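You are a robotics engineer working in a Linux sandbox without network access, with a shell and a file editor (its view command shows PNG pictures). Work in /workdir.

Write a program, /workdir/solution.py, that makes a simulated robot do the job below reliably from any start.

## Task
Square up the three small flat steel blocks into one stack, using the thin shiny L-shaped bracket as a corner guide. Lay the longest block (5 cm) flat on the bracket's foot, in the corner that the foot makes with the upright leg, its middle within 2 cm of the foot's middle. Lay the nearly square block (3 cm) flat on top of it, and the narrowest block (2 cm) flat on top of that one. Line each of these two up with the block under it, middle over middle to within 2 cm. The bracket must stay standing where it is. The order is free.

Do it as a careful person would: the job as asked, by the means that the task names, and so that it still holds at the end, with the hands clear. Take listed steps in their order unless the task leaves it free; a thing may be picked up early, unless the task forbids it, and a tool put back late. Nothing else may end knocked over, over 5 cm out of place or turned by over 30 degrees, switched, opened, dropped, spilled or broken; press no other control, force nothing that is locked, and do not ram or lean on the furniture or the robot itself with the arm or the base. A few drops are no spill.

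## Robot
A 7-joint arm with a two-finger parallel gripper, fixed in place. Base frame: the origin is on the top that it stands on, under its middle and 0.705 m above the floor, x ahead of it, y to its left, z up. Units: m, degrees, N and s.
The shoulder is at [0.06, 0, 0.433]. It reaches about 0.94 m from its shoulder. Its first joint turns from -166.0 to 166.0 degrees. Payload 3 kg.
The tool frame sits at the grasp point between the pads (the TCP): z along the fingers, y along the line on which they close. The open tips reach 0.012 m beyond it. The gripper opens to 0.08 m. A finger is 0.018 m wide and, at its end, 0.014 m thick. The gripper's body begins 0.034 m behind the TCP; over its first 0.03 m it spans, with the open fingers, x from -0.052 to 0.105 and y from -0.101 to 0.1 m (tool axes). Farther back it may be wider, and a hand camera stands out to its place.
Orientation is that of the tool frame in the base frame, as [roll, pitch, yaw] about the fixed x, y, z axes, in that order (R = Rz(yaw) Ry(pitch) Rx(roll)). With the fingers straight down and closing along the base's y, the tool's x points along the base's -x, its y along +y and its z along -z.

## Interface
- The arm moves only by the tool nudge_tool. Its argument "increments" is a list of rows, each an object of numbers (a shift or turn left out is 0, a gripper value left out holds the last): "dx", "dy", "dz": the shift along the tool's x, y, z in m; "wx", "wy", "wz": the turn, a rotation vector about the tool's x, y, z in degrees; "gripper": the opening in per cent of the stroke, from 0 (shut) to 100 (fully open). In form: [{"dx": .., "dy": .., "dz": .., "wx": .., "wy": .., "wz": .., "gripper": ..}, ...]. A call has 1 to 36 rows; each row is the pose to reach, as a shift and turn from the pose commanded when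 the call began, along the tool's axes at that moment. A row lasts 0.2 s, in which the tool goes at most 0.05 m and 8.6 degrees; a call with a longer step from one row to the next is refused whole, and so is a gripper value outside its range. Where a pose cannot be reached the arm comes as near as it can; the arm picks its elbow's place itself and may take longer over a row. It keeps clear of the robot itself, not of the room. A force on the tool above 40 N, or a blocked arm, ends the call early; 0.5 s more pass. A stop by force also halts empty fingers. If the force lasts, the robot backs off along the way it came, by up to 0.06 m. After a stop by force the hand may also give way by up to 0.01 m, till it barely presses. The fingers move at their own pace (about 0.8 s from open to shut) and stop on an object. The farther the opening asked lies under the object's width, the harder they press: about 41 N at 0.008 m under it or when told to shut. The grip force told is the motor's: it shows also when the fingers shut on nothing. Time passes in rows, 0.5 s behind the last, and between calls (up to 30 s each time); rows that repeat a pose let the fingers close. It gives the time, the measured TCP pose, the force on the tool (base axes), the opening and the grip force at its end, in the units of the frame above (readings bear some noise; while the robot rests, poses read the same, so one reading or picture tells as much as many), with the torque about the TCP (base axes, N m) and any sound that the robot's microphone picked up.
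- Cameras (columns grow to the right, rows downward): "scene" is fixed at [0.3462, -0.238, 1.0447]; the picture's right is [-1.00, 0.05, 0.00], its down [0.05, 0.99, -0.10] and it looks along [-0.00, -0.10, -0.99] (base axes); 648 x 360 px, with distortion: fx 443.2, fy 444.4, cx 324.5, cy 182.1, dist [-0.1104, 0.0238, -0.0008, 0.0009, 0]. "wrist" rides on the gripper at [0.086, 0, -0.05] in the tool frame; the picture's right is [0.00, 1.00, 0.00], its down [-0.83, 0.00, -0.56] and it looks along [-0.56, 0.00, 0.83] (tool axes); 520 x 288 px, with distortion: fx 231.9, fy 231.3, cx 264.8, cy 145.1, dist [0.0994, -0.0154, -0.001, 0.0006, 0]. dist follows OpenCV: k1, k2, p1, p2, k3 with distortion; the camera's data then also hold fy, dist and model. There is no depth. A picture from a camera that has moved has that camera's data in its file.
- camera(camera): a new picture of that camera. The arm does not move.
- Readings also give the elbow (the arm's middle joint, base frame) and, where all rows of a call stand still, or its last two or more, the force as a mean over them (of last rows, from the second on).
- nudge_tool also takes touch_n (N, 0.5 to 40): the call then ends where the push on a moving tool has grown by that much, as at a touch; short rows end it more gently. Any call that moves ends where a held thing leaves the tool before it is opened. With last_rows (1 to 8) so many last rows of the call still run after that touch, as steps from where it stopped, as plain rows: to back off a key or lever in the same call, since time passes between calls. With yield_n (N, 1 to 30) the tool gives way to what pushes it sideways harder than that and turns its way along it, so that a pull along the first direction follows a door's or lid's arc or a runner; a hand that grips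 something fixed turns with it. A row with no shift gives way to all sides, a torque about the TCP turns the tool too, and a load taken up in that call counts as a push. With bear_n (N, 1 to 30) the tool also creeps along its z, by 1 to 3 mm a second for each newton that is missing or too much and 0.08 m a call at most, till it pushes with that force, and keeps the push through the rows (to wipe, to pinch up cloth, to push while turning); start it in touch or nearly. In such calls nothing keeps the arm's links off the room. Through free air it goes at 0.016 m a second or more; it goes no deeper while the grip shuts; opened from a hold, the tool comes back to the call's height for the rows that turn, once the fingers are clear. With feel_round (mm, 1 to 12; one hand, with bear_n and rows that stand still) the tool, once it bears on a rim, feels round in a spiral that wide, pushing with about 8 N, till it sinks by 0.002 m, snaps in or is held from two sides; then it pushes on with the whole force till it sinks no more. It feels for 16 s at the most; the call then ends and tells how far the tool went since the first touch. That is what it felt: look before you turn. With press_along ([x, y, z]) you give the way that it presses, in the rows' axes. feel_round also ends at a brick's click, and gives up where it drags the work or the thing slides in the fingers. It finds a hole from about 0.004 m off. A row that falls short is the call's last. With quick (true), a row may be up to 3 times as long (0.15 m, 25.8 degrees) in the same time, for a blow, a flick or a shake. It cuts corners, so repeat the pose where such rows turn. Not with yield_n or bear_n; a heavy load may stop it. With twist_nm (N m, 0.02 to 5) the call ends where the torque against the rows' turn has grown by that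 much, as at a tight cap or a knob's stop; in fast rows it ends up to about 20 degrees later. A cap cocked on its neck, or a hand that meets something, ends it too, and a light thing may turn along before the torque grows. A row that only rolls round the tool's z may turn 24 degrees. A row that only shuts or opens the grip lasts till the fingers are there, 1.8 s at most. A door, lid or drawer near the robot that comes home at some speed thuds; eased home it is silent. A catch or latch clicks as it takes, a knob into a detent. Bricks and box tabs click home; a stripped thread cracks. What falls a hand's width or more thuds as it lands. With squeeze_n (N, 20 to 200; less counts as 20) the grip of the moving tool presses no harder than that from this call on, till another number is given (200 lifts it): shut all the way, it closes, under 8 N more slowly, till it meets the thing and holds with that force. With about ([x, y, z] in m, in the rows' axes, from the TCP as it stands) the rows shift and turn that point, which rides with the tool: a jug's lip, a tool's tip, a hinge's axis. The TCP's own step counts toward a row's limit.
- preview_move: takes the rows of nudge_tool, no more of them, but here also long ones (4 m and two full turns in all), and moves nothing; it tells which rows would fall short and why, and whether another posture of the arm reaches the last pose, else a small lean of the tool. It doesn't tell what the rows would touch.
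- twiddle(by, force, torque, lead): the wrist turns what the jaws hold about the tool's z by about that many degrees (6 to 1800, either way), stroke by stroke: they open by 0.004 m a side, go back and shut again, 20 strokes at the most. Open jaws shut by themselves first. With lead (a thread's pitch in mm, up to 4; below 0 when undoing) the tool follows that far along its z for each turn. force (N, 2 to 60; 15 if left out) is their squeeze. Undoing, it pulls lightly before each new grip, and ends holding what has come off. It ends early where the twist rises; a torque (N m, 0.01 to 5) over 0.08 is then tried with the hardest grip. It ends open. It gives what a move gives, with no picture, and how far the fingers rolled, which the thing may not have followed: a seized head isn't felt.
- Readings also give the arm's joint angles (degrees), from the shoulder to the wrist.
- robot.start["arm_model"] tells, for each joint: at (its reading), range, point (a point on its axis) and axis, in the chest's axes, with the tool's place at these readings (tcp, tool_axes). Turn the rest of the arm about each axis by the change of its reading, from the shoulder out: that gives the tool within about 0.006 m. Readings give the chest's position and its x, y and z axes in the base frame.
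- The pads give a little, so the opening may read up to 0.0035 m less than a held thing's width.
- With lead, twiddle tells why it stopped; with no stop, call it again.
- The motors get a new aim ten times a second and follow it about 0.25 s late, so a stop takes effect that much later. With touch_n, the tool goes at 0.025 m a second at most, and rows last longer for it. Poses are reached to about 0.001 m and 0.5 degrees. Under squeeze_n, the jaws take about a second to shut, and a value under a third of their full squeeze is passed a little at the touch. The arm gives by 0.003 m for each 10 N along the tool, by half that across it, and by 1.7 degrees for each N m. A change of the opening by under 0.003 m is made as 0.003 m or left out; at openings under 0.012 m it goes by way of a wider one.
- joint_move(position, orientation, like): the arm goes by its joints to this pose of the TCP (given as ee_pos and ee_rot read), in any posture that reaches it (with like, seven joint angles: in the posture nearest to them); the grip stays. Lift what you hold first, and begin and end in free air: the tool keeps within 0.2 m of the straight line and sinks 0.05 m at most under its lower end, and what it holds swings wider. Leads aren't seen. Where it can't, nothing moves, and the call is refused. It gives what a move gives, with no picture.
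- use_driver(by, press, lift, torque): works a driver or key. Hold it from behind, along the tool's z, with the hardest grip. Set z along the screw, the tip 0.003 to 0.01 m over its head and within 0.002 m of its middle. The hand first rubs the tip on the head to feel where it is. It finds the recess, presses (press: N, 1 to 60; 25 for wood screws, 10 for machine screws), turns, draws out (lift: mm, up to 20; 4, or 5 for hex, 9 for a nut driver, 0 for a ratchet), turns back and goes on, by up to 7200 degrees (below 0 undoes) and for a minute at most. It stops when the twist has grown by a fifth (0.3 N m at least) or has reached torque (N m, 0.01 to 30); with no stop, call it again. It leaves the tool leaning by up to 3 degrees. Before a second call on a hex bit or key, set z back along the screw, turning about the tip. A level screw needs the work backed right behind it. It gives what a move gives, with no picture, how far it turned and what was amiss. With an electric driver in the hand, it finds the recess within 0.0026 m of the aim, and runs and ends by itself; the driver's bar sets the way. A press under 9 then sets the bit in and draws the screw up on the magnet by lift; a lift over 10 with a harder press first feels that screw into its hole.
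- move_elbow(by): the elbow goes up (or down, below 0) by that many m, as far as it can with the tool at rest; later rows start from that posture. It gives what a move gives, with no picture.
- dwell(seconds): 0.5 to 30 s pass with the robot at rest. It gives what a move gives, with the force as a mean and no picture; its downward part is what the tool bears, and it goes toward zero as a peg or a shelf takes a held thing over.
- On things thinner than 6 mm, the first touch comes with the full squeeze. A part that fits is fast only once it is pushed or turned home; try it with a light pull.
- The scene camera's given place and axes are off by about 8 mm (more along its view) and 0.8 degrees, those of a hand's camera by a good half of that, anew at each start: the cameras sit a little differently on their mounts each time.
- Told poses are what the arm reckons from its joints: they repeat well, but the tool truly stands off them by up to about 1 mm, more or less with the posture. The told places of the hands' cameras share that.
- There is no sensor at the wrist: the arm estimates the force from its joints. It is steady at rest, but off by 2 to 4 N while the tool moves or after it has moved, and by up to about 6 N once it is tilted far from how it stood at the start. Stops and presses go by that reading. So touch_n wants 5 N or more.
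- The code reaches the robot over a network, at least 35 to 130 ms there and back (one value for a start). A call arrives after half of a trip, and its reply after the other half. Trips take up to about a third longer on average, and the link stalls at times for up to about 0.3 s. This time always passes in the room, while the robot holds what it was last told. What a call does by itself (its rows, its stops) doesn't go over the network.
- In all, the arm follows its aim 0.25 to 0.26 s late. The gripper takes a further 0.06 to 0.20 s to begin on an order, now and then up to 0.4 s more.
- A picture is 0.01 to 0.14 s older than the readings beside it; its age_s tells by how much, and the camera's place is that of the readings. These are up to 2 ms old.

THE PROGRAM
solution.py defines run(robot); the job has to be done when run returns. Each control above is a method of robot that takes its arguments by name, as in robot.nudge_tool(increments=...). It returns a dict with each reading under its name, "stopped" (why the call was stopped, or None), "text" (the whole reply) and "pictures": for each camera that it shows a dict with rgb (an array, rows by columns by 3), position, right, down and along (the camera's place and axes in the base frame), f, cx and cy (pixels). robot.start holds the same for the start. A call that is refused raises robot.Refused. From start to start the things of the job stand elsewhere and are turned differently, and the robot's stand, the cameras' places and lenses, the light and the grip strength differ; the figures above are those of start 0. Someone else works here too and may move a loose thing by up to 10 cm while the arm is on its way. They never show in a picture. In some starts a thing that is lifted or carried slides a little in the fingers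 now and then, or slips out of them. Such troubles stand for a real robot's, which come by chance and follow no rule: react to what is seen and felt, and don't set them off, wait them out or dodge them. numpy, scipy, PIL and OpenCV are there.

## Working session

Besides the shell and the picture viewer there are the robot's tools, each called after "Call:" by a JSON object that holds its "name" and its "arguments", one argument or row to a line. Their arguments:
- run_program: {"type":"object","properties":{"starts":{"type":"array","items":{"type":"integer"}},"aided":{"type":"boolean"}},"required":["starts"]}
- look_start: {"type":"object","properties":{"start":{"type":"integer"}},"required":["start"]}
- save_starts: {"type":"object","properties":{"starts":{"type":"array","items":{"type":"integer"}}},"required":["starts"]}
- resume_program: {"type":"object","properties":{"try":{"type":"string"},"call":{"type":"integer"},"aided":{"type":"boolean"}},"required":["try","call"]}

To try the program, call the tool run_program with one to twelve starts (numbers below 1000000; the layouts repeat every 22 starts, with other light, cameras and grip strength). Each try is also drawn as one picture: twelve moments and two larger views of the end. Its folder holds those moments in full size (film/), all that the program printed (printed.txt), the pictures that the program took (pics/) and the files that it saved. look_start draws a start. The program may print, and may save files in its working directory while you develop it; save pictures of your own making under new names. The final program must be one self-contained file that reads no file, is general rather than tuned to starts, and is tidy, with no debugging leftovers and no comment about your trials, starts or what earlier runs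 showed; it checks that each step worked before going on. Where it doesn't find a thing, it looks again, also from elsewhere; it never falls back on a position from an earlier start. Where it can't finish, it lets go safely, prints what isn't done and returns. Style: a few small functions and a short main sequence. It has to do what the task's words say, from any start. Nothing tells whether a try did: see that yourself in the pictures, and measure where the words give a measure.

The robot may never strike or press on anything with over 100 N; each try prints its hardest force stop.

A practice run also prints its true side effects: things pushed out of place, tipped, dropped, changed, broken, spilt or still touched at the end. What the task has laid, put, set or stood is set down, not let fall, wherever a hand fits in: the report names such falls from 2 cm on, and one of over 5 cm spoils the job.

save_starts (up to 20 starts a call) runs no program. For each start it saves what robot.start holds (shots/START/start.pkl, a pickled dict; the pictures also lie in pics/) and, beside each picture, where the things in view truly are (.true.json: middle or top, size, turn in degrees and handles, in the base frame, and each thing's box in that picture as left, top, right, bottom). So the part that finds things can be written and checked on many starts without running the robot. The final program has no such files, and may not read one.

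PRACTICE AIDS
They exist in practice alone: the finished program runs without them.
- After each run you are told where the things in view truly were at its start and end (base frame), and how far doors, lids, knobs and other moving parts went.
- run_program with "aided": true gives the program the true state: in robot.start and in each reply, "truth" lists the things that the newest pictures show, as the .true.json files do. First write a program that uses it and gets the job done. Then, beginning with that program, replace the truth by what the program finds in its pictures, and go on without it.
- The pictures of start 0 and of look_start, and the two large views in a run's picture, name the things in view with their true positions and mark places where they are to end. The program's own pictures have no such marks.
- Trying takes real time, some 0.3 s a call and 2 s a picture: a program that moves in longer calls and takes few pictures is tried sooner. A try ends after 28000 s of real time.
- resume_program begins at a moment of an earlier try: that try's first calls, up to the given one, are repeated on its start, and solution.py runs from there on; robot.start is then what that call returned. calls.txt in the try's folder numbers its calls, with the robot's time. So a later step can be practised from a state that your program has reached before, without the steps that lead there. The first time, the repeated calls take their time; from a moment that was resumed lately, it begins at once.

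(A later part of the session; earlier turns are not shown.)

Call:
{"name": "run_program", "arguments": {
  "starts": [0,9],
  "aided": true
}}

```text
start 0: the program ran to its end; ended at 254 s after 160 calls; force stops 0; side effects: none; picture: runs/009_start0/film.png
truly, at the start (base frame, m): 50 mm gauge block middle [0.68, -0.544, 0.005], turned 167.0 degrees; angle bracket middle [0.555, -0.475, 0.03], turned -156.0 degrees; 30 mm gauge block middle [0.352, -0.261, 0.005], turned -154.0 degrees; 20 mm gauge block middle [0.184, -0.307, 0.005], turned 30.0 degrees
truly, at the end (base frame, m): 50 mm gauge block middle [0.558, -0.475, 0.007], turned -156.0 degrees; angle bracket middle [0.556, -0.475, 0.03], turned -156.0 degrees; 30 mm gauge block middle [0.56, -0.473, 0.016], turned 24.0 degrees; 20 mm gauge block middle [0.559, -0.475, 0.025], turned 24.0 degrees; turntable switch middle [0.632, -0.338, 0.039], slid to 0.0 (shut 0.0, open 0.018); primed door hinge half middle [0.728, -0.417, 0.029], turned -25.0 degrees; scanning turntable middle [0.661, -0.215, 0.015], turned -45.0 degrees; turntable plate middle [0.672, -0.205, 0.037], turned to 0.0 degrees (shut 0.0, open 360.0); cast bearing flange middle [0.835, -0.325, 0.025], turned -45.0 degrees; microfibre cloth middle [0.902, -0.551, 0.003], its own corners [[0.758, -0.553, 0.003], [0.898, -0.691, 0.003], [1.038, -0.551, 0.003], [0.898, -0.412, 0.004]], 100% lying open
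truly, parts that move: scanner power key slides from 0 (shut) to 2 (open) mm: -0 at the start, -0 to -0 on the way, -0 at the end; lens shutter slides from 0 (shut) to 34 (open) mm: 0 at the start, 0 to 0 on the way, 0 at the end; scanner scan key slides from 0 (shut) to 2 (open) mm: -0 at the start, -0 to -0 on the way, -0 at the end; turntable switch slides from 0 (shut) to 18 (open) mm: 0 at the start, 0 to 0 on the way, 0 at the end; turntable plate turns from 0 (shut) to 360 (open) degrees: 0 at the start, 0 to 0 on the way, 0 at the end
at [ 0.524 -0.489  0.125] h 24 lean 20 ['check_load', 'stack', 'run']
     refit 3 cm block n=1 support 0.89 moved [-1.1 -0.  -0.3] 0.0
     refit stack n=1 support 0.74 moved [0.5 0.7 0. ] 0.1
     lower touch=True z 0.0268 goal 0.0221 F [-2.4, -0.6, 0.3]
  pic 30 t=188.9 at [ 0.558 -0.474  0.125] h 24 lean 0 ['look_at', 'circle', 'inspect']
  pic 31 t=196.1 at [ 0.55  -0.514  0.125] h -66 lean 0 ['look_at', 'circle', 'inspect']
  pic 32 t=199.2 at [ 0.525 -0.488  0.125] h -156 lean 0 ['look_at', 'circle', 'inspect']
  pic 33 t=202.3 at [ 0.524 -0.453  0.125] h 114 lean 0 ['look_at', 'circle', 'inspect']
     refit stack n=4 support 0.76 moved [0.2 0.5 0. ] 0.6
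     refit 3 cm block n=4 support 0.63 moved [-1.5 -0.5  0. ] 0.8
INSPECT 3 cm block 0.0016019977510145574
  pic 34 t=205.9 at [ 0.181 -0.303  0.19 ] h 114 lean 20 ['look_at', 'stack', 'run']
     refit 2 cm block n=1 support 0.92 moved [0.5 0.6 0. ] 0.9
     seen [('2 cm block', '[0.1838 -0.3076 0.0000] yaw 30.4', np.float64(0.93), np.float64(1.0), np.float64(0.98), True)]
PLAN 2 cm block from [0.1838 -0.3076 0.0000] yaw 30.4 to [0.5575 -0.4749 0.0205] yaw 24.2 direct True span 0.035 lean 20 offset [-0.004  0.   ] cost 0.30
  pic 35 t=209.4 at [ 0.18  -0.31   0.125] h 30 lean 20 ['pick', 'stack', 'run']
     refit 2 cm block n=1 support 0.78 moved [-1.2  0.6  0. ] -0.0
     seen [('2 cm block', '[0.1830 -0.3074 0.0000] yaw 29.0', np.float64(0.72), np.float64(1.0), np.float64(0.99), True)]
  pic 36 t=214.5 at [ 0.179 -0.309  0.045] h 29 lean 20 ['pick', 'stack', 'run']
     refit 2 cm block n=1 support 0.63 moved [-0.1  0.1  0. ] 0.6
     lower touch=False z 0.0154 goal 0.0154 F [-1.9, -0.6, 0.2]
  pic 37 t=226.1 at [ 0.526 -0.489  0.125] h 24 lean 20 ['check_load', 'stack', 'run']
     refit 2 cm block n=1 support 0.90 moved [ 0.1 -0.  -0.4] 0.0
     refit stack n=1 support 0.78 moved [ 0.4 -0.1  0. ] -0.2
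     lower touch=True z 0.0359 goal 0.0313 F [-1.5, -0.7, 0.4]
  pic 38 t=240.7 at [ 0.558 -0.475  0.125] h 24 lean 0 ['look_at', 'circle', 'inspect']
  pic 39 t=247.9 at [ 0.55  -0.515  0.125] h -66 lean 0 ['look_at', 'circle', 'inspect']
  pic 40 t=251.0 at [ 0.525 -0.489  0.125] h -156 lean 0 ['look_at', 'circle', 'inspect']
  pic 41 t=254.1 at [ 0.524 -0.454  0.125] h 114 lean 0 ['look_at', 'circle', 'inspect']
     refit stack n=4 support 0.77 moved [-0.  -0.1  0. ] -0.1
     refit 2 cm block n=4 support 0.66 moved [0.4 0.7 0. ] 2.4
INSPECT 2 cm block 0.0009710695658000575
cpu 18.071468129

start 9: the program ran to its end; ended at 225 s after 141 calls; force stops 0; side effects: none; picture: runs/009_start9/film.png
truly, at the start (base frame, m): 50 mm gauge block middle [0.828, -0.114, 0.005], turned 131.0 degrees; angle bracket middle [0.621, -0.002, 0.03], turned 40.0 degrees; 30 mm gauge block middle [0.284, 0.032, 0.005], turned -147.0 degrees; 20 mm gauge block middle [0.553, -0.027, 0.005], turned -50.0 degrees
truly, at the end (base frame, m): 50 mm gauge block middle [0.619, -0.005, 0.007], turned 40.0 degrees; angle bracket middle [0.619, -0.004, 0.03], turned 39.0 degrees; 30 mm gauge block middle [0.617, -0.006, 0.016], turned -139.0 degrees; 20 mm gauge block middle [0.617, -0.006, 0.025], turned 40.0 degrees; turntable switch middle [0.786, 0.208, 0.039], slid to 0.0 (shut 0.0, open 0.018); scanning turntable middle [0.72, 0.315, 0.015], turned 0.0 degrees; turntable plate middle [0.72, 0.33, 0.037], turned to 0.0 degrees (shut 0.0, open 360.0); lens shutter middle [0.376, 0.307, 0.037], slid to 0.0 (shut 0.0, open 0.034)
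truly, parts that move: scanner power key slides from 0 (shut) to 2 (open) mm: -0 at the start, -0 to -0 on the way, -0 at the end; scanner scan key slides from 0 (shut) to 2 (open) mm: -0 at the start, -0 to -0 on the way, -0 at the end; lens shutter slides from 0 (shut) to 34 (open) mm: 0 at the start, 0 to 0 on the way, 0 at the end; battery latch turns from 0 (shut) to 90 (open) degrees: 0 at the start, 0 to 0 on the way, 0 at the end; turntable switch slides from 0 (shut) to 18 (open) mm: 0 at the start, 0 to 0 on the way, 0 at the end; turntable plate turns from 0 (shut) to 360 (open) degrees: 0 at the start, 0 to 0 on the way, 0 at the end
54 goal 0.0154 F [-0.6, 1.4, 0.5]
     STOP joint_move 163.3 [0.5078, -0.035, 0.1213] the held thing left the tool; the commanded pose is now the measured one None
the held thing left the tool; the commanded pose is now the measured one
  pic 26 t=169.9 at [ 0.573 -0.076  0.19 ] h -32 lean 0 ['look_at', 'find', 'stack']
     seen [('2 cm block', '[0.4987 -0.0306 0.0000] yaw 63.7', np.float64(0.91), np.float64(1.0), np.float64(0.96), True)]
  pic 27 t=170.9 at [ 0.564 -0.072  0.19 ] h -32 lean 0 ['look_at', 'stack', 'run']
     refit 2 cm block n=1 support 0.89 moved [ 0.1 -0.2  0. ] 0.3
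     seen [('2 cm block', '[0.4990 -0.0306 0.0000] yaw 64.1', np.float64(0.89), np.float64(1.0), np.float64(0.99), True), ('2 cm block', '[0.6811 0.1674 0.0000] yaw -84.5', np.float64(0.57), np.float64(0.7), np.float64(0.69), True)]
PLAN 2 cm block from [0.4990 -0.0306 0.0000] yaw 64.1 to [0.6167 -0.0057 0.0205] yaw -140.7 direct True span 0.035 lean 20 offset [-0.004  0.   ] cost 0.30
  pic 28 t=180.6 at [ 0.497 -0.034  0.125] h 64 lean 20 ['pick', 'stack', 'run']
     refit 2 cm block n=1 support 0.96 moved [-0.3  1.3  0. ] 0.6
     seen [('2 cm block', '[0.4977 -0.0303 0.0000] yaw 64.6', np.float64(0.96), np.float64(1.0), np.float64(0.89), True), ('2 cm block', '[0.3362 -0.0096 0.0000] yaw -81.0', np.float64(0.57), np.float64(1.0), np.float64(1.0), True), ('2 cm block', '[0.4001 0.1415 0.0000] yaw 55.5', np.float64(0.55), np.float64(0.81), np.float64(0.99), True)]
  pic 29 t=185.7 at [ 0.496 -0.034  0.045] h 65 lean 20 ['pick', 'stack', 'run']
     refit 2 cm block n=1 support 0.80 moved [-0.9 -0.1  0. ] -1.1
     lower touch=False z 0.0154 goal 0.0154 F [-1.5, 0.7, -0.1]
  pic 30 t=198.6 at [0.643 0.016 0.125] h -141 lean 20 ['check_load', 'stack', 'run']
     refit 2 cm block n=1 support 0.92 moved [0.9 0.  0.2] -0.0
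     refit stack n=1 support 0.87 moved [-0.  -0.1  0. ] 1.3
     lower touch=True z 0.0376 goal 0.0307 F [1.5, 1.6, 1.8]
  pic 31 t=212.7 at [ 0.616 -0.006  0.125] h -141 lean 0 ['look_at', 'circle', 'inspect']
  pic 32 t=215.8 at [0.613 0.034 0.125] h 129 lean 0 ['look_at', 'circle', 'inspect']
  pic 33 t=222.7 at [0.644 0.016 0.125] h 39 lean 0 ['look_at', 'circle', 'inspect']
  pic 34 t=225.3 at [ 0.655 -0.017  0.125] h -51 lean 0 ['look_at', 'circle', 'inspect']
     refit stack n=4 support 0.86 moved [-0.   0.5  0. ] 0.7
     refit 2 cm block n=4 support 0.77 moved [ 0.1 -0.7  0. ] -0.9
INSPECT 2 cm block 0.0007362706203654348
cpu 11.628570450000002
```

View /workdir/runs/009_start9/film.png

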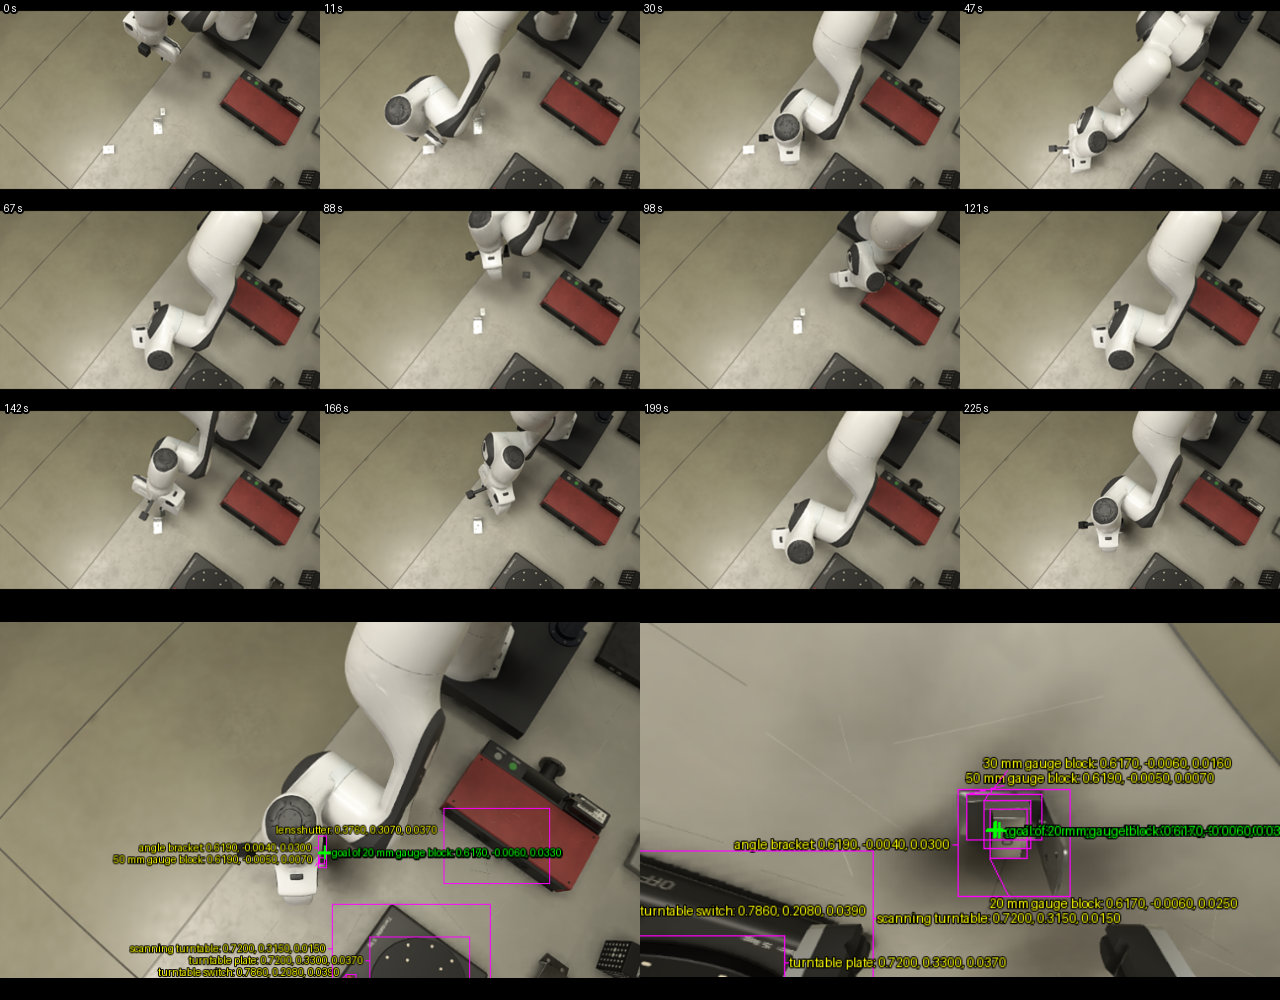

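```bash
cd /workdir; sed 's/np.float64//g' runs/009_start9/printed.txt | cut -c1-260 | head -90
```

```text
  pic 0 t=3.6 at [0.336 0.018 0.19 ] h 180 lean 35 ['look_at', 'find', 'run']
     seen [('3 cm block', '[0.2914 0.0376 0.0000] yaw 33.0', (0.89), (1.0), (0.87), True)]
  pic 1 t=6.7 at [ 0.483 -0.044  0.19 ] h 180 lean 0 ['look_at', 'find', 'run']
     seen [('bracket', '[0.6295 0.0044 0.0000] yaw 40.2', (0.94), (1.0), (0.9), True)]
     seen [('5 cm block', '[0.8420 -0.1082 0.0000] yaw -48.3', (0.84), (1.0), (1.0), False), ('2 cm block', '[0.5614 -0.0215 0.0000] yaw -49.3', (0.9), (1.0), (0.97), True)]
  pic 2 t=10.7 at [ 0.762 -0.133  0.19 ] h 180 lean 0 ['look_at', 'find', 'run']
     seen [('5 cm block', '[0.8394 -0.1066 0.0000] yaw -47.4', (0.85), (1.0), (0.91), True), ('5 cm block', '[1.1729 -0.1579 0.0000] yaw -89.9', (0.73), (0.53), (0.86), True), ('5 cm block', '[1.1750 -0.2258 0.0000] yaw 84.8', (0.67), (0.54), (0.85), True), ('
  pic 3 t=17.0 at [0.623 0.064 0.125] h 40 lean 0 ['look_at', 'circle', 'calibrate']
  pic 4 t=23.9 at [0.647 0.062 0.125] h 130 lean 0 ['look_at', 'circle', 'calibrate']
  pic 5 t=27.1 at [0.572 0.022 0.125] h -140 lean 0 ['look_at', 'circle', 'calibrate']
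  pic 6 t=30.1 at [0.689 0.011 0.125] h -50 lean 0 ['look_at', 'circle', 'calibrate']
     refit bracket n=4 support 0.90 moved [-11.9   0.2   0. ] -0.8
     seen [('2 cm block', '[0.5512 -0.0263 0.0000] yaw -42.7', (0.76), (0.94), (0.94), True), ('5 cm block', '[0.3564 0.1884 0.0000] yaw 90.4', (0.65), (0.63), (0.74), False)]
     seen [('2 cm block', '[0.5513 -0.0283 0.0000] yaw -50.6', (0.83), (1.0), (0.9), True), ('5 cm block', '[0.8269 -0.1135 0.0000] yaw -48.3', (0.85), (0.57), (0.92), False)]
     seen [('2 cm block', '[0.5523 -0.0280 0.0000] yaw -49.7', (0.82), (1.0), (0.95), True), ('3 cm block', '[0.8214 -0.1068 0.0000] yaw -47.7', (0.73), (0.6), (1.0), False)]
     seen [('5 cm block', '[0.8139 0.1719 0.0000] yaw 8.0', (0.61), (0.87), (0.57), False)]
MOUNT [-0.005  -0.0076 -0.0009] [0.6204 -0.0032 0.0000] yaw 39.4
  pic 7 t=34.0 at [ 0.841 -0.11   0.19 ] h -50 lean 20 ['look_at', 'stack', 'run']
     refit 5 cm block n=1 support 0.74 moved [-1.6 -9.4  0. ] -1.1
     seen [('5 cm block', '[0.8275 -0.1145 0.0000] yaw -48.8', (0.92), (1.0), (0.78), True)]
PLAN 5 cm block from [0.8275 -0.1145 0.0000] yaw -48.8 to [0.6184 -0.0048 0.0025] yaw -140.6 direct True span 0.035 lean 30 offset [-0.01  0.  ] cost 0.55
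  pic 8 t=37.0 at [ 0.821 -0.107  0.125] h -49 lean 30 ['pick', 'stack', 'run']
     refit 5 cm block n=1 support 0.97 moved [-0.6  0.2  0. ] -0.2
     seen [('5 cm block', '[0.8272 -0.1139 0.0000] yaw -49.0', (0.97), (1.0), (0.84), True), ('5 cm block', '[0.9805 -0.1669 0.0000] yaw -89.8', (0.74), (0.7), (0.81), True)]
  pic 9 t=42.2 at [ 0.821 -0.106  0.046] h -49 lean 30 ['pick', 'stack', 'run']
     refit 5 cm block n=1 support 0.97 moved [-0.2  0.2  0. ] 0.5
     seen [('5 cm block', '[0.8272 -0.1136 0.0000] yaw -48.5', (0.97), (1.0), (0.87), True), ('3 cm block', '[0.9474 -0.1577 0.0000] yaw 1.8', (0.83), (0.5), (0.94), False)]
     lower touch=False z 0.0159 goal 0.0159 F [1.2, 0.5, 2.1]
  pic 10 t=54.6 at [0.649 0.021 0.125] h -141 lean 30 ['check_load', 'stack', 'run']
     refit 5 cm block n=1 support 0.79 moved [ 0.1 -0.   0.2] -0.0
     refit stack n=1 support 0.90 moved [1.2 0.4 0. ] -0.1
     lower touch=True z 0.0182 goal 0.0132 F [0.3, 0.6, 1.3]
  pic 11 t=70.9 at [ 0.618 -0.005  0.125] h -141 lean 0 ['look_at', 'circle', 'inspect']
  pic 12 t=74.0 at [0.615 0.035 0.125] h 129 lean 0 ['look_at', 'circle', 'inspect']
  pic 13 t=80.9 at [0.646 0.017 0.125] h 39 lean 0 ['look_at', 'circle', 'inspect']
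  pic 14 t=83.5 at [ 0.656 -0.016  0.125] h -51 lean 0 ['look_at', 'circle', 'inspect']
     refit stack n=4 support 0.88 moved [-2.1  0.8  0. ] 0.5
     refit 5 cm block n=4 support 0.86 moved [ 1.3 -0.9  0. ] -0.5
INSPECT 5 cm block 0.0015997598996847552
  pic 15 t=85.8 at [ 0.389 -0.082  0.19 ] h -51 lean -15 ['look_at', 'stack', 'run']
     refit 3 cm block n=1 support 0.87 moved [-9.4 -1.5  0. ] 0.7
     seen [('3 cm block', '[0.2843 0.0312 0.0000] yaw 33.6', (0.87), (1.0), (0.98), True), ('2 cm block', '[0.5421 0.5221 0.0000] yaw -83.1', (0.62), (0.84), (0.5), False)]
PLAN 3 cm block from [0.2843 0.0312 0.0000] yaw -146.4 to [0.6164 -0.0055 0.0115] yaw -140.1 direct True span 0.035 lean 30 offset [-0.006  0.   ] cost 2.05
  pic 16 t=91.9 at [0.288 0.036 0.125] h -131 lean 30 ['pick', 'stack', 'run']
     refit 3 cm block n=1 support 0.83 moved [ 0.3 -1.1  0. ] -0.8
     seen [('3 cm block', '[0.2834 0.0320 0.0000] yaw 32.9', (0.83), (1.0), (0.97), True)]
  pic 17 t=97.1 at [0.287 0.036 0.046] h -132 lean 30 ['pick', 'stack', 'run']
     refit 3 cm block n=1 support 0.73 moved [-0.5 -0.6  0. ] 0.4
     seen [('3 cm block', '[0.2835 0.0327 0.0000] yaw 33.3', (0.71), (1.0), (0.53), True)]
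     lower touch=False z 0.0159 goal 0.0159 F [-0.3, 2.0, 2.3]
  pic 18 t=108.6 at [0.644 0.018 0.125] h -140 lean 30 ['check_load', 'stack', 'run']
     refit 3 cm block n=1 support 0.83 moved [ 5.5  0.  -0.2] -0.0
     refit stack n=1 support 0.82 moved [ 0.8 -0.6  0. ] 0.1
     lower touch=True z 0.0277 goal 0.0226 F [2.3, 1.1, 0.7]
  pic 19 t=124.3 at [ 0.616 -0.005  0.125] h -140 lean 0 ['look_at', 'circle', 'inspect']
  pic 20 t=127.6 at [0.613 0.035 0.125] h 130 lean 0 ['look_at', 'circle', 'inspect']
  pic 21 t=134.5 at [0.644 0.017 0.125] h 40 lean 0 ['look_at', 'circle', 'inspect']
  pic 22 t=137.1 at [ 0.655 -0.017  0.125] h -50 lean 0 ['look_at', 'circle', 'inspect']
     refit stack n=4 support 0.85 moved [ 0.1 -0.4  0. ] -0.7
     refit 3 cm block n=4 support 0.83 moved [-0.1 -1.   0. ] 0.4
INSPECT 3 cm block 0.0010111629230129665
  pic 23 t=138.8 at [ 0.602 -0.087  0.19 ] h -50 lean 0 ['look_at', 'stack', 'run']
     refit 2 cm block n=1 support 0.85 moved [0.7 0.6 0. ] -1.3
     seen [('2 cm block', '[0.5532 -0.0282 0.0000] yaw -50.8', (0.84), (1.0), (0.99), True)]
PLAN 2 cm block from [0.5532 -0.0282 0.0000] yaw -50.8 to [0.4400 -0.0400 0.0000] yaw 150.0 direct False span 0.020 lean 20 offset [0. 0.] cost 1.00
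  pic 24 t=144.6 at [ 0.553 -0.028  0.125] h 39 lean 20 ['pick', 'stack', 'run']
     refit 2 cm block n=1 support 0.84 moved [-0.9  0.3  0. ] -0.4
     seen [('2 cm block', '[0.5529 -0.0272 0.0000] yaw -51.2', (0.84), (1.0), (0.9), True)]
  pic 25 t=149.7 at [ 0.553 -0.027  0.045] h 39 lean 20 ['pick', 'stack', 'run']
     refit 2 cm block n=1 support 0.89 moved [ 0.2 -1.1  0. ] 1.0
     lower touch=False z 0.0154 goal 0.0154 F [-0.6, 1.4, 0.5]
     STOP joint_move 163.3 [0.5078, -0.035, 0.1213] the held thing left the tool; the commanded pose is now the measured one None
the held thing left the tool; the commanded pose is now the measured one
  pic 26 t=169.9 at [ 0.573 -0.076  0.19 ] h -32 lean 0 ['look_at', 'find', 'stack']
     seen [('2 cm block', '[0.4987 -0.0306 0.0000] yaw 63.7', (0.91), (1.0), (0.96), True)]
  pic 27 t=170.9 at [ 0.564 -0.072  0.19 ] h -32 lean 0 ['look_at', 'stack', 'run']
     refit 2 cm block n=1 support 0.89 moved [ 0.1 -0.2  0. ] 0.3
     seen [('2 cm block', '[0.4990 -0.0306 0.0000] yaw 64.1', (0.89), (1.0), (0.99), True), ('2 cm block', '[0.6811 0.1674 0.0000] yaw -84.5', (0.57), (0.7), (0.69), True)]
PLAN 2 cm block from [0.4990 -0.0306 0.0000] yaw 64.1 to [0.6167 -0.0057 0.0205] yaw -140.7 direct True span 0.035 lean 20 offset [-0.004  0.   ] cost 0.30
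  pic 28 t=180.6 at [ 0.497 -0.034  0.125] h 64 lean 20 ['pick', 'stack', 'run']
     refit 2 cm block n=1 support 0.96 moved [-0.3  1.3  0. ] 0.6
     seen [('2 cm block', '[0.4977 -0.0303 0.0000] yaw 64.6', (0.96), (1.0), (0.89), True), ('2 cm block', '[0.3362 -0.0096 0.0000] yaw -81.0', (0.57), (1.0), (1.0), True), ('2 cm block', '[0.4001 0.1415 0.0000] yaw 55.5', (0.55), (0.81), (0.99), True)]
  pic 29 t=185.7 at [ 0.496 -0.034  0.045] h 65 lean 20 ['pick', 'stack', 'run']
     refit 2 cm block n=1 support 0.80 moved [-0.9 -0.1  0. ] -1.1
     lower touch=False z 0.0154 goal 0.0154 F [-1.5, 0.7, -0.1]
  pic 30 t=198.6 at [0.643 0.016 0.125] h -141 lean 20 ['check_load', 'stack', 'run']
     refit 2 cm block n=1 support 0.92 moved [0.9 0.  0.2] -0.0
     refit stack n=1 support 0.87 moved [-0.  -0.1  0. ] 1.3
     lower touch=True z 0.0376 goal 0.0307 F [1.5, 1.6, 1.8]
  pic 31 t=212.7 at [ 0.616 -0.006  0.125] h -141 lean 0 ['look_at', 'circle', 'inspect']
```

```bash
cd /workdir/dev; ls; cat build.sh; cat p1_motion.py
```

```text
build.sh
debug_tail.py
kin.py
lib.py
mont.py
mounts.pkl
p1_motion.py
p2_vision.py
p3_job.py
rows.pkl
t1.py
t10.py
t11.py
t12.py
t13.py
t14.py
t15.py
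t16.py
t2.py
t3.py
t4.py
t5.py
t6.py
t7.py
t8.py
t9.py
v1.py
v2.py
#!/bin/bash
cd /workdir/dev; cat p1_motion.py p2_vision.py p3_job.py > ../solution.py
[ "$1" = final ] || cat debug_tail.py >> ../solution.py
python3 -m py_compile ../solution.py; rm -rf ../__pycache__; wc -l ../solution.py
"""Stacks three steel blocks in the corner of an angle bracket. Units: m, degrees, N."""
import itertools
from collections import namedtuple

import cv2
import numpy as np
from scipy import ndimage
from scipy.spatial.transform import Rotation

SHEET, WIDTH, THICK = 0.0025, 0.035, 0.009  # the bracket's sheet; the blocks' width and thickness
HOVER, HIGH = 0.125, 0.19  # tool heights for carrying and for wide looks


# ---------------------------------------------------------------- geometry

def frame(position, axes=np.eye(3)):
    pose = np.zeros(np.shape(position)[:-1] + (4, 4))
    pose[..., :3, :3], pose[..., :3, 3], pose[..., 3, 3] = axes, position, 1
    return pose


def screw(motion):
    """Poses from shifts and rotation vectors."""
    axes = Rotation.from_rotvec(motion[..., 3:].reshape(-1, 3)).as_matrix()
    return frame(motion[..., :3], axes.reshape(motion.shape[:-1] + (3, 3)))


def shift(x=0.0, y=0.0, z=0.0):
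    return frame([x, y, z])


def turn(axis, degrees):
    return frame([0, 0, 0], Rotation.from_euler(axis, degrees, degrees=True).as_matrix())


def tool_pose(position, heading, lean):
    """Fingers down, camera side toward heading; a positive lean raises the camera."""
    return frame(position) @ turn("z", heading) @ turn("x", 180) @ turn("y", lean)


def heading_of(pose):
    return np.degrees(np.arctan2(pose[..., 0, 1], -pose[..., 1, 1]))


def yaw_of(pose):
    return np.degrees(np.arctan2(pose[..., 1, 0], pose[..., 0, 0]))


def apart(a, b):
    return np.linalg.norm((a - b)[..., :2, 3], axis=-1)


def at_height(pose, z):
    pose = pose.copy()
    pose[..., 2, 3] = z
    return pose


def apply(pose, points):
    return points @ np.swapaxes(pose[..., :3, :3], -1, -2) + pose[..., None, :3, 3]


def wrap(degrees, period=360):
    return (degrees + period / 2) % period - period / 2


def read_pose(reply):
    return frame(reply["ee_pos"], Rotation.from_euler("xyz", reply["ee_rot"], degrees=True).as_matrix())


# ---------------------------------------------------------------- arm

class Setback(Exception):
    """A step did not go as planned."""


class Chain:
    """Kinematics of the arm, for many postures at once."""

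    def __init__(self, start):
        model = start["arm_model"]
        self.at = np.radians(model["at"])
        self.low, self.high = np.radians(model["range"]).T + [[0.04], [-0.04]]
        self.point = np.array(model["point"]) + start["chest position"]
        self.axis = np.array(model["axis"]) / np.linalg.norm(model["axis"], axis=1)[:, None]
        self.home = frame(np.add(model["tcp"], start["chest position"]), read_pose(start)[:3, :3])

    def forward(self, joints):
        """Tool poses, and the axis and a point of each joint."""
        pose, axes, points = np.tile(np.eye(4), (len(joints), 1, 1)), [], []
        for angle, axis, point in zip((joints - self.at).T, self.axis, self.point):
            axes.append(pose[:, :3, :3] @ axis)
            points.append(pose[:, :3, :3] @ point + pose[:, :3, 3])
            pose[:, :3, :3] = pose[:, :3, :3] @ Rotation.from_rotvec(angle[:, None] * axis).as_matrix()
            pose[:, :3, 3] = points[-1] - pose[:, :3, :3] @ point
        return pose @ self.home, np.stack(axes, 1), np.stack(points, 1)

    def azimuth(self, poses):
        return np.degrees(np.arctan2(poses[..., 1, 3] - self.point[0, 1], poses[..., 0, 3] - self.point[0, 0]))

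    def solve(self, poses, joints, weight=0.15, tidy=40):
        """Postures near the given ones that come closest to the poses, and the error that is left."""
        for step in range(tidy + 20):
            now, axes, points = self.forward(joints)
            twist = Rotation.from_matrix(poses[:, :3, :3] @ now[:, :3, :3].transpose(0, 2, 1)).as_rotvec()
            error = np.c_[poses[:, :3, 3] - now[:, :3, 3], weight * twist]
            jacobian = np.concatenate([np.cross(axes, now[:, None, :3, 3] - points), weight * axes], 2)
            room = np.clip(np.minimum(joints - self.low, self.high - joints) / 0.2, 0.02, 1)
            weighted, jacobian = jacobian * room[..., None], jacobian.transpose(0, 2, 1)
            inverse = weighted @ np.linalg.inv(jacobian @ weighted + 5e-5 * np.eye(6))
            pull = 0.3 * (np.clip(joints, self.low + 0.2, self.high - 0.2) - joints)
            pull = (pull - joints * [0, 0, 0.15, 0, 0.08, 0, 0])[..., None] * (step < tidy)
            move = (pull + inverse @ (error[..., None] - jacobian @ pull))[..., 0]
            joints = np.clip(joints + move / np.maximum(1, np.abs(move).max(1) / 0.25)[:, None], self.low, self.high)
        return joints, np.linalg.norm(error, axis=1)

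    def postures(self, poses):
        """Elbow-up postures for the poses, and whether each one is reached."""
        joints = np.tile([0.0, 35, 0, 115, 0, 30, 0], (len(poses), 1))
        joints[:, 0] = self.azimuth(poses)
        joints[:, 6] = wrap(joints[:, 0] - heading_of(poses) + 225) - 45
        joints, error = self.solve(poses, np.clip(np.radians(joints), self.low + 0.1, self.high - 0.1))
        return joints, (error < 5e-4) & (np.abs(joints[:, 2]) < 1)

    def path(self, first, last):
        """Postures from first to last that keep the tool on a straight line and its closing line level."""
        seeds = np.linspace(first, last, 41)
        loose = self.forward(seeds)[0]
        headings, leans = np.unwrap(heading_of(loose), period=360), np.degrees(np.arcsin(loose[:, 2, 0]))
        line = [np.linspace(values[0], values[-1], 41) for values in (loose[:, :3, 3], headings, leans)]
        joints, _ = self.solve(np.array([tool_pose(*stop) for stop in zip(*line)]), seeds, 0.01, 0)
        stops = [0]
        for end in range(2, 41):
            shortcut = self.forward(np.linspace(joints[stops[-1]], joints[end], end - stops[-1] + 1))[0]
            stray = shortcut[:, :3, 3] - line[0][stops[-1]:end + 1]
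            if stray[:, 2].min() < -0.006 or np.abs(stray).max() > 0.02:
                stops.append(end - 1)
        return joints[stops[1:]]


class Arm:
    """Moves the arm, keeps its commanded pose and raises a Setback when a move is cut short."""

    def __init__(self, robot):
        self.robot, self.chain = robot, Chain(robot.start)
        self.reply, self.pose = robot.start, read_pose(robot.start)

    def call(self, control, goal, **arguments):
        try:
            self.reply = control(**arguments)
        except self.robot.Refused as refusal:
            raise Setback(f"a move was refused: {refusal}") from None
        measured = read_pose(self.reply)
        arrived = not self.reply["stopped"] and np.linalg.norm((measured - goal)[:3, 3]) < 0.004
        self.pose = goal if arrived else measured
        if not arrived:
            raise Setback(self.reply["stopped"] or "the arm fell short")

    def glide(self, goal, speed=0.1, **options):
        """A straight move."""
        change = np.linalg.inv(self.pose) @ goal
        change = np.r_[change[:3, 3], Rotation.from_matrix(change[:3, :3]).as_rotvec(degrees=True)]
        count = int(min(35, 1 + max(np.linalg.norm(change[:3]) / (0.2 * speed), np.linalg.norm(change[3:]) / 5)))
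        rows = [dict(zip(("dx", "dy", "dz", "wx", "wy", "wz"), (change * min(1, row / count)).tolist()))
                for row in range(1, count + 2)]
        self.call(self.robot.nudge_tool, goal, increments=rows, **options)

    def grip(self, opening):
        self.call(self.robot.nudge_tool, self.pose, increments=[{"gripper": min(100, opening / 0.0008)}])

    def lower(self, goal, speed, force):
        """A straight move that ends at a touch; tells whether it did."""
        try:
            self.glide(goal, speed, touch_n=force)
        except Setback:
            if "force" not in (self.reply["stopped"] or ""):
                raise
            return True
        return False

    def rise(self):
        if self.pose[2, 3] < HOVER - 0.005:
            self.glide(at_height(self.pose, HOVER))

    def travel(self, goal):
        """Goes over the things, in short joint moves, to a pose in free air."""
        self.rise()
        posture = self.chain.postures(goal[None])[0][0]
        between = self.chain.path(np.radians(self.reply["joint angles"]), posture)
        for like in [*between, posture]:
            stop = goal if like is posture else self.chain.forward(like[None])[0][0]
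            self.call(self.robot.joint_move, stop, position=stop[:3, 3].tolist(), like=np.degrees(like).tolist(),
                      orientation=Rotation.from_matrix(stop[:3, :3]).as_euler("xyz", degrees=True).tolist())
```

```bash
cd /workdir/dev; cat p2_vision.py
```

```text
# ---------------------------------------------------------------- vision

class Shape:
    """A solid made of boxes (lowest and highest corner), with points along its edges."""

    def __init__(self, name, *boxes):
        self.name, self.boxes = name, np.array(boxes)
        self.corners = [np.array(list(itertools.product(*box.T))) for box in self.boxes]
        self.edges = np.array([(a, b) for box in self.corners for a, b in itertools.combinations(box, 2)
                               if np.count_nonzero(b - a) == 1 and np.linalg.norm(b - a) > 0.005])
        rows = []
        for a, b in self.edges:
            length = np.linalg.norm(b - a)
            rows += [(a + (b - a) * at / length, (b - a) / length)
                     for at in np.linspace(0.003, length - 0.003, int(length / 0.003))]
        self.points, self.tangents = np.array(rows).transpose(1, 0, 2)

    def crossing(self, eye, points, margin):
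        """How far along the rays from the eye to the points they enter the solid; inf where they miss it."""
        first = np.inf
        for low, high in self.boxes:
            with np.errstate(divide="ignore", invalid="ignore"):
                a, b = (low - margin - eye) / (points - eye), (high + margin - eye) / (points - eye)
            enter, leave = np.minimum(a, b).max(-1), np.maximum(a, b).min(-1)
            first = np.minimum(first, np.where(enter < leave, enter, np.inf))
        return first


BRACKET = Shape("bracket", [[-0.03, -0.02, 0], [0.03, 0.02, SHEET]], [[-0.03, -0.02, 0], [SHEET - 0.03, 0.02, 0.06]])
BLOCKS = [Shape(f"{length * 100:.0f} cm block", [[-length / 2, -WIDTH / 2, 0], [length / 2, WIDTH / 2, THICK]])
          for length in (0.05, 0.03, 0.02)]
SEATS = [shift(SHEET - 0.005, 0, SHEET + level * THICK) for level in range(3)]  # in the bracket's frame
STACKS = [Shape("stack", *BRACKET.boxes, *(block.boxes[0] + seat[:3, 3] for block, seat in zip(BLOCKS[:count], SEATS)))
          for count in range(4)]
FLAT = np.array([0.01, 0.01, 0, 0, 0, 0.3])  # how far a fit may shift and turn (radians) a thing that lies flat
Sighting = namedtuple("Sighting", "shape pose support shown bare")


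class View:
    """A picture, its camera and its sharp edges. Pixels are complex numbers: column + 1j * row."""

    def __init__(self, picture, mount=np.eye(4)):
        self.rgb, self.lens = picture["rgb"], np.array(picture["dist"], float)
        self.matrix = np.array([[picture["f"], 0, picture["cx"]], [0, picture["fy"], picture["cy"]], [0, 0, 1]])
        axes = np.array([picture[axis] for axis in ("right", "down", "along")]).T
        self.pose = frame(picture["position"], Rotation.from_matrix(axes).as_matrix()) @ mount
        self.tone = cv2.GaussianBlur(np.log(self.rgb.astype(np.float32) + 30), (0, 0), 0.7)
        fields = [((cv2.Scharr(tone, -1, 1, 0) + 1j * cv2.Scharr(tone, -1, 0, 1)) ** 2).mean(2) / 32 ** 2
                  for tone in (self.tone, self.tone - cv2.GaussianBlur(self.tone, (0, 0), 3))]
        self.strength = np.sqrt(np.minimum(*np.abs(fields)))
        self.doubled = np.exp(1j * np.angle(fields[1])).astype(np.complex64)
        self.floor = 0.004 + 2 * np.median(self.strength)
        self.known = np.pad(np.ones(np.subtract(self.strength.shape, 6)), 3)
        self.bare = self.bare_surface()

    def bare_surface(self):
        """The wide, plain and light parts of the picture: table and floor."""
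        smooth = cv2.GaussianBlur(self.rgb, (0, 0), 1.5) + 5.0
        light, red = smooth.sum(2) / np.percentile(smooth.sum(2), 75), np.log(smooth[..., 0] / smooth[..., 1])
        plain = (light > 0.4) & (red < np.median(red[light > 0.8]) + 0.2)
        labels, _ = ndimage.label(plain & ~ndimage.binary_dilation(self.strength > 1.5 * self.floor, np.ones((3, 3))))
        wide = np.uint8((np.bincount(labels.ravel()) > 1500)[labels] & (labels > 0))
        return cv2.morphologyEx(wide, cv2.MORPH_CLOSE, cv2.getStructuringElement(cv2.MORPH_ELLIPSE, (9, 9)))

    def project(self, points):
        """Pixels of points given in the camera's frame."""
        flat = (points[..., 0] + 1j * points[..., 1]) / np.maximum(points[..., 2], 0.01)
        square = np.minimum(np.abs(flat) ** 2, 2.5)
        k1, k2, p1, p2 = self.lens[:4]
        flat = flat * (1 + k1 * square + k2 * square ** 2) + 2 * square * (p2 + 1j * p1) + flat ** 2 * (p2 - 1j * p1)
        (fx, _, cx), (_, fy, cy) = self.matrix[:2]
        return fx * flat.real + cx + 1j * (fy * flat.imag + cy)

    def ground(self, pixels, z):
        """Where the rays through the pixels come down to a height."""
        flat = cv2.undistortPoints(np.c_[pixels.real, pixels.imag][:, None], self.matrix, self.lens)[:, 0]
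        rays = np.c_[flat, np.ones(len(flat))] @ self.pose[:3, :3].T
        return self.pose[:3, 3] + rays * ((z - self.pose[2, 3]) / np.minimum(rays[:, 2], -0.01))[:, None]

    @staticmethod
    def read(image, pixels, order=0):
        return ndimage.map_coordinates(image, [pixels.imag, pixels.real], order=order)

    def silhouette(self, pose, parts, grow=0):
        """The mask of convex parts, each given by its corners."""
        mask = np.zeros(self.known.shape, np.uint8)
        for pixels in self.project(apply(np.linalg.inv(self.pose) @ pose, np.array(parts))):
            cv2.fillConvexPoly(mask, cv2.convexHull(np.int32(np.c_[pixels.real, pixels.imag].round())), 1)
        return cv2.dilate(mask, np.ones((2 * grow + 1, 2 * grow + 1))) > 0

    def hide(self, pose, parts, grow=2):
        self.known[self.silhouette(pose, parts, grow)] = 0

    def outline(self, shape, poses, step=1):
        """Pixels and normals of a shape's edge points at poses in the camera's frame, and what each point counts."""
        points, tangents = shape.points[::step], shape.tangents[::step]
        pixels = self.project(apply(poses, points))
        along = self.project(apply(poses, points + 1e-4 * tangents)) - pixels
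        depth = shape.crossing(np.linalg.inv(poses)[:, None, :3, 3], points, -2e-4)
        length = np.abs(along) / np.abs(along).max(1, keepdims=True)
        return pixels, 1j * np.exp(1j * np.angle(along)), length * np.select([depth > 9, depth > 1], [1, 0.3])

    def nearest_edges(self, pixels, normals, reach):
        """The offset along each normal of the best edge of that direction, and its merit from 0 to 1."""
        offsets = np.arange(-reach - 0.5, reach + 0.6, 0.5)
        spots = pixels[..., None] + normals[..., None] * offsets
        profile = self.read(self.strength, spots, 1)
        before, peak, after = profile[..., :-2], profile[..., 1:-1], profile[..., 2:]
        agree = (self.read(self.doubled, spots[..., 1:-1]) * normals[..., None].conj() ** 2).real
        merit = (peak >= np.maximum(before, after)) * np.clip(4 * agree - 2.4, 0, 1)
        merit = merit * np.clip(peak / self.floor - 0.7, 0, 1)
        best = (merit * peak ** 0.3 * np.exp(-(offsets[1:-1] / reach) ** 2)).argmax(-1)[..., None]
        exact = offsets[1:-1] + 0.25 * (after - before) / np.maximum(2 * peak - before - after, 1e-6)
        return np.take_along_axis(exact, best, -1)[..., 0], np.take_along_axis(merit, best, -1)[..., 0]

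    def guesses(self, shape, level=0.0):
        """Flat poses that lay an edge of the shape on a straight line of the picture, the likeliest first."""
        gray = np.uint8(113 * (self.tone.mean(2) - np.log(30)))
        lines = cv2.createLineSegmentDetector(0, 1.0, 0.6, 1.0).detect(gray)[0][:, 0].astype(float)
        ends = lines[:, ::2] + 1j * lines[:, 1::2]
        ends = ends[(np.abs(ends[:, 0] - ends[:, 1]) > 6) & (self.read(self.known, ends.mean(1)) > 0)]
        found, folds = [], 2 if shape in BLOCKS else 1
        for a, b in shape.edges[shape.edges[:, 0, 2] == shape.edges[:, 1, 2]]:
            p, q = (self.ground(ends.ravel(), level + a[2]) @ [1, 1j, 0]).reshape(-1, 2).T
            a, b = a @ [1, 1j, 0], b @ [1, 1j, 0]
            fits = (np.abs(q - p) > 0.25 * abs(b - a)) & (np.abs(q - p) < abs(b - a) + 0.008)
            for p, q in ((p[fits], q[fits]), (q[fits], p[fits])):
                spin = np.exp(1j * np.angle((q - p) / (b - a)))
                for part in (0, 0.5, 1):
                    centre = p + part * (q - p) - spin * (a + part * (b - a))
                    found.append(np.c_[centre.real, centre.imag, np.angle(spin ** folds) / folds])
        found = np.concatenate(found)
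        found = found[np.unique(np.round(found / [0.002, 0.002, 0.05]), axis=0, return_index=True)[1]]
        motion = np.zeros((len(found), 6))
        motion[:, [0, 1, 5]], motion[:, 2] = found, level
        poses = screw(motion)
        pixels, normals, weights = self.outline(shape, np.linalg.inv(self.pose) @ poses, 2)
        field = ndimage.gaussian_filter(self.doubled * np.clip(self.strength / self.floor - 0.7, 0, 1), 1.2)
        agree = np.clip(2 * (self.read(field * self.known, pixels) * normals.conj() ** 2).real, -0.5, 1)
        return poses[np.argsort(-(agree * weights).sum(1) / weights.sum(1))]


def fit(shape, views, poses, spread, mount_spread=np.zeros(6), reaches=(5, 4, 3, 2, 2)):
    """Moves each pose, and the camera on its mount, within the spreads till the outline lies on the edges."""
    spread = np.r_[spread, mount_spread]
    probes = np.r_[np.zeros((1, 12)), 0.01 * np.diag(spread)[spread > 0]]
    state, unit = np.zeros((len(poses), len(probes) - 1)), np.eye(len(probes) - 1)
    for reach in reaches:
        motion = 100 * state @ probes[1:] + probes[:, None]
        matrix, vector = unit, -state
        for view in views:
            seen = np.linalg.inv(view.pose @ screw(motion[..., 6:])) @ poses @ screw(motion[..., :6])
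            pixels, normals, weights = view.outline(shape, seen[0])
            offsets, merit = view.nearest_edges(pixels, normals, reach)
            slopes = 100 * ((view.project(apply(seen[1:], shape.points)) - pixels) * normals.conj()).real
            weights = 0.2 * weights * merit * view.read(view.known, pixels) / (1 + (2 * offsets / reach) ** 2)
            matrix = matrix + np.einsum("inp,jnp->nij", slopes * weights, slopes)
            vector = vector + np.einsum("inp,np->ni", slopes * weights, offsets)
        state = state + np.linalg.solve(matrix, vector[..., None])[..., 0]
    motion = 100 * state @ probes[1:]
    return poses @ screw(motion[:, :6]), screw(motion[:, 6:])


def rate(shape, view, poses):
    """The share of the outline that lies on edges, the share of it that is in view, and the length of that."""
    pixels, normals, weights = view.outline(shape, np.linalg.inv(view.pose) @ poses)
    shown, merit = weights * view.read(view.known, pixels), view.nearest_edges(pixels, normals, 1.5)[1]
    return (merit * shown).sum(1) / (1 + shown.sum(1)), shown.sum(1) / weights.sum(1), shown.sum(1)


def refit(shape, views, pose, reach, spread=FLAT, mount_spread=np.zeros(6), **options):
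    """The best founded pose within reach of the given one, its support, and the camera's shift on its mount."""
    steps = [np.arange(-far, far + 1e-6, 0.004) for far in reach]
    starts = pose @ np.array([shift(x, y) for x, y in itertools.product(*steps)])
    poses, mounts = fit(shape, views, starts, spread, mount_spread, **options)
    support = np.mean([rate(shape, view, view.pose @ np.linalg.inv(view.pose @ mounts) @ poses)[0]
                       for view in views], 0)
    best = np.argmax(support - 10 * apart(poses, pose))
    return poses[best], support[best], mounts[best]


def distinct(poses, count):
    kept = []
    for pose in poses[:20 * count]:
        if len(kept) < count and all(apart(pose, other) > 0.005 or pose[:2, 0] @ other[:2, 0] < 0.98 for other in kept):
            kept.append(pose)
    return np.reshape(kept, (-1, 4, 4))


def sightings(view, shapes, slack=0.0, count=25):
    """The things that a picture shows on the table; where outlines overlap, the best founded one counts."""
    rivals = []
    for shape in shapes:
        poses, _ = fit(shape, [view], distinct(view.guesses(shape), count), FLAT + [0, 0, slack, 0, 0, 0])
        for pose, support, shown, length in zip(poses, *rate(shape, view, poses)):
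            if support > 0.55 and shown > 0.5:
                ring = view.silhouette(pose, shape.corners, 12) & ~view.silhouette(pose, shape.corners, 5)
                bare = (view.bare * view.known)[ring].sum() / (1 + view.known[ring].sum())
                rivals.append(((support - 0.5) * length * bare, Sighting(shape, pose, support, shown, bare)))
    found, taken = [], np.zeros(view.known.shape, bool)
    for _, rival in sorted(rivals, key=lambda rival: -rival[0]):
        mask = view.silhouette(rival.pose, rival.shape.corners)
        if rival.bare > 0.5 and taken[mask].mean() < 0.4:
            found.append(rival._replace(pose=at_height(rival.pose, 0)))
            taken |= mask
    return found
```

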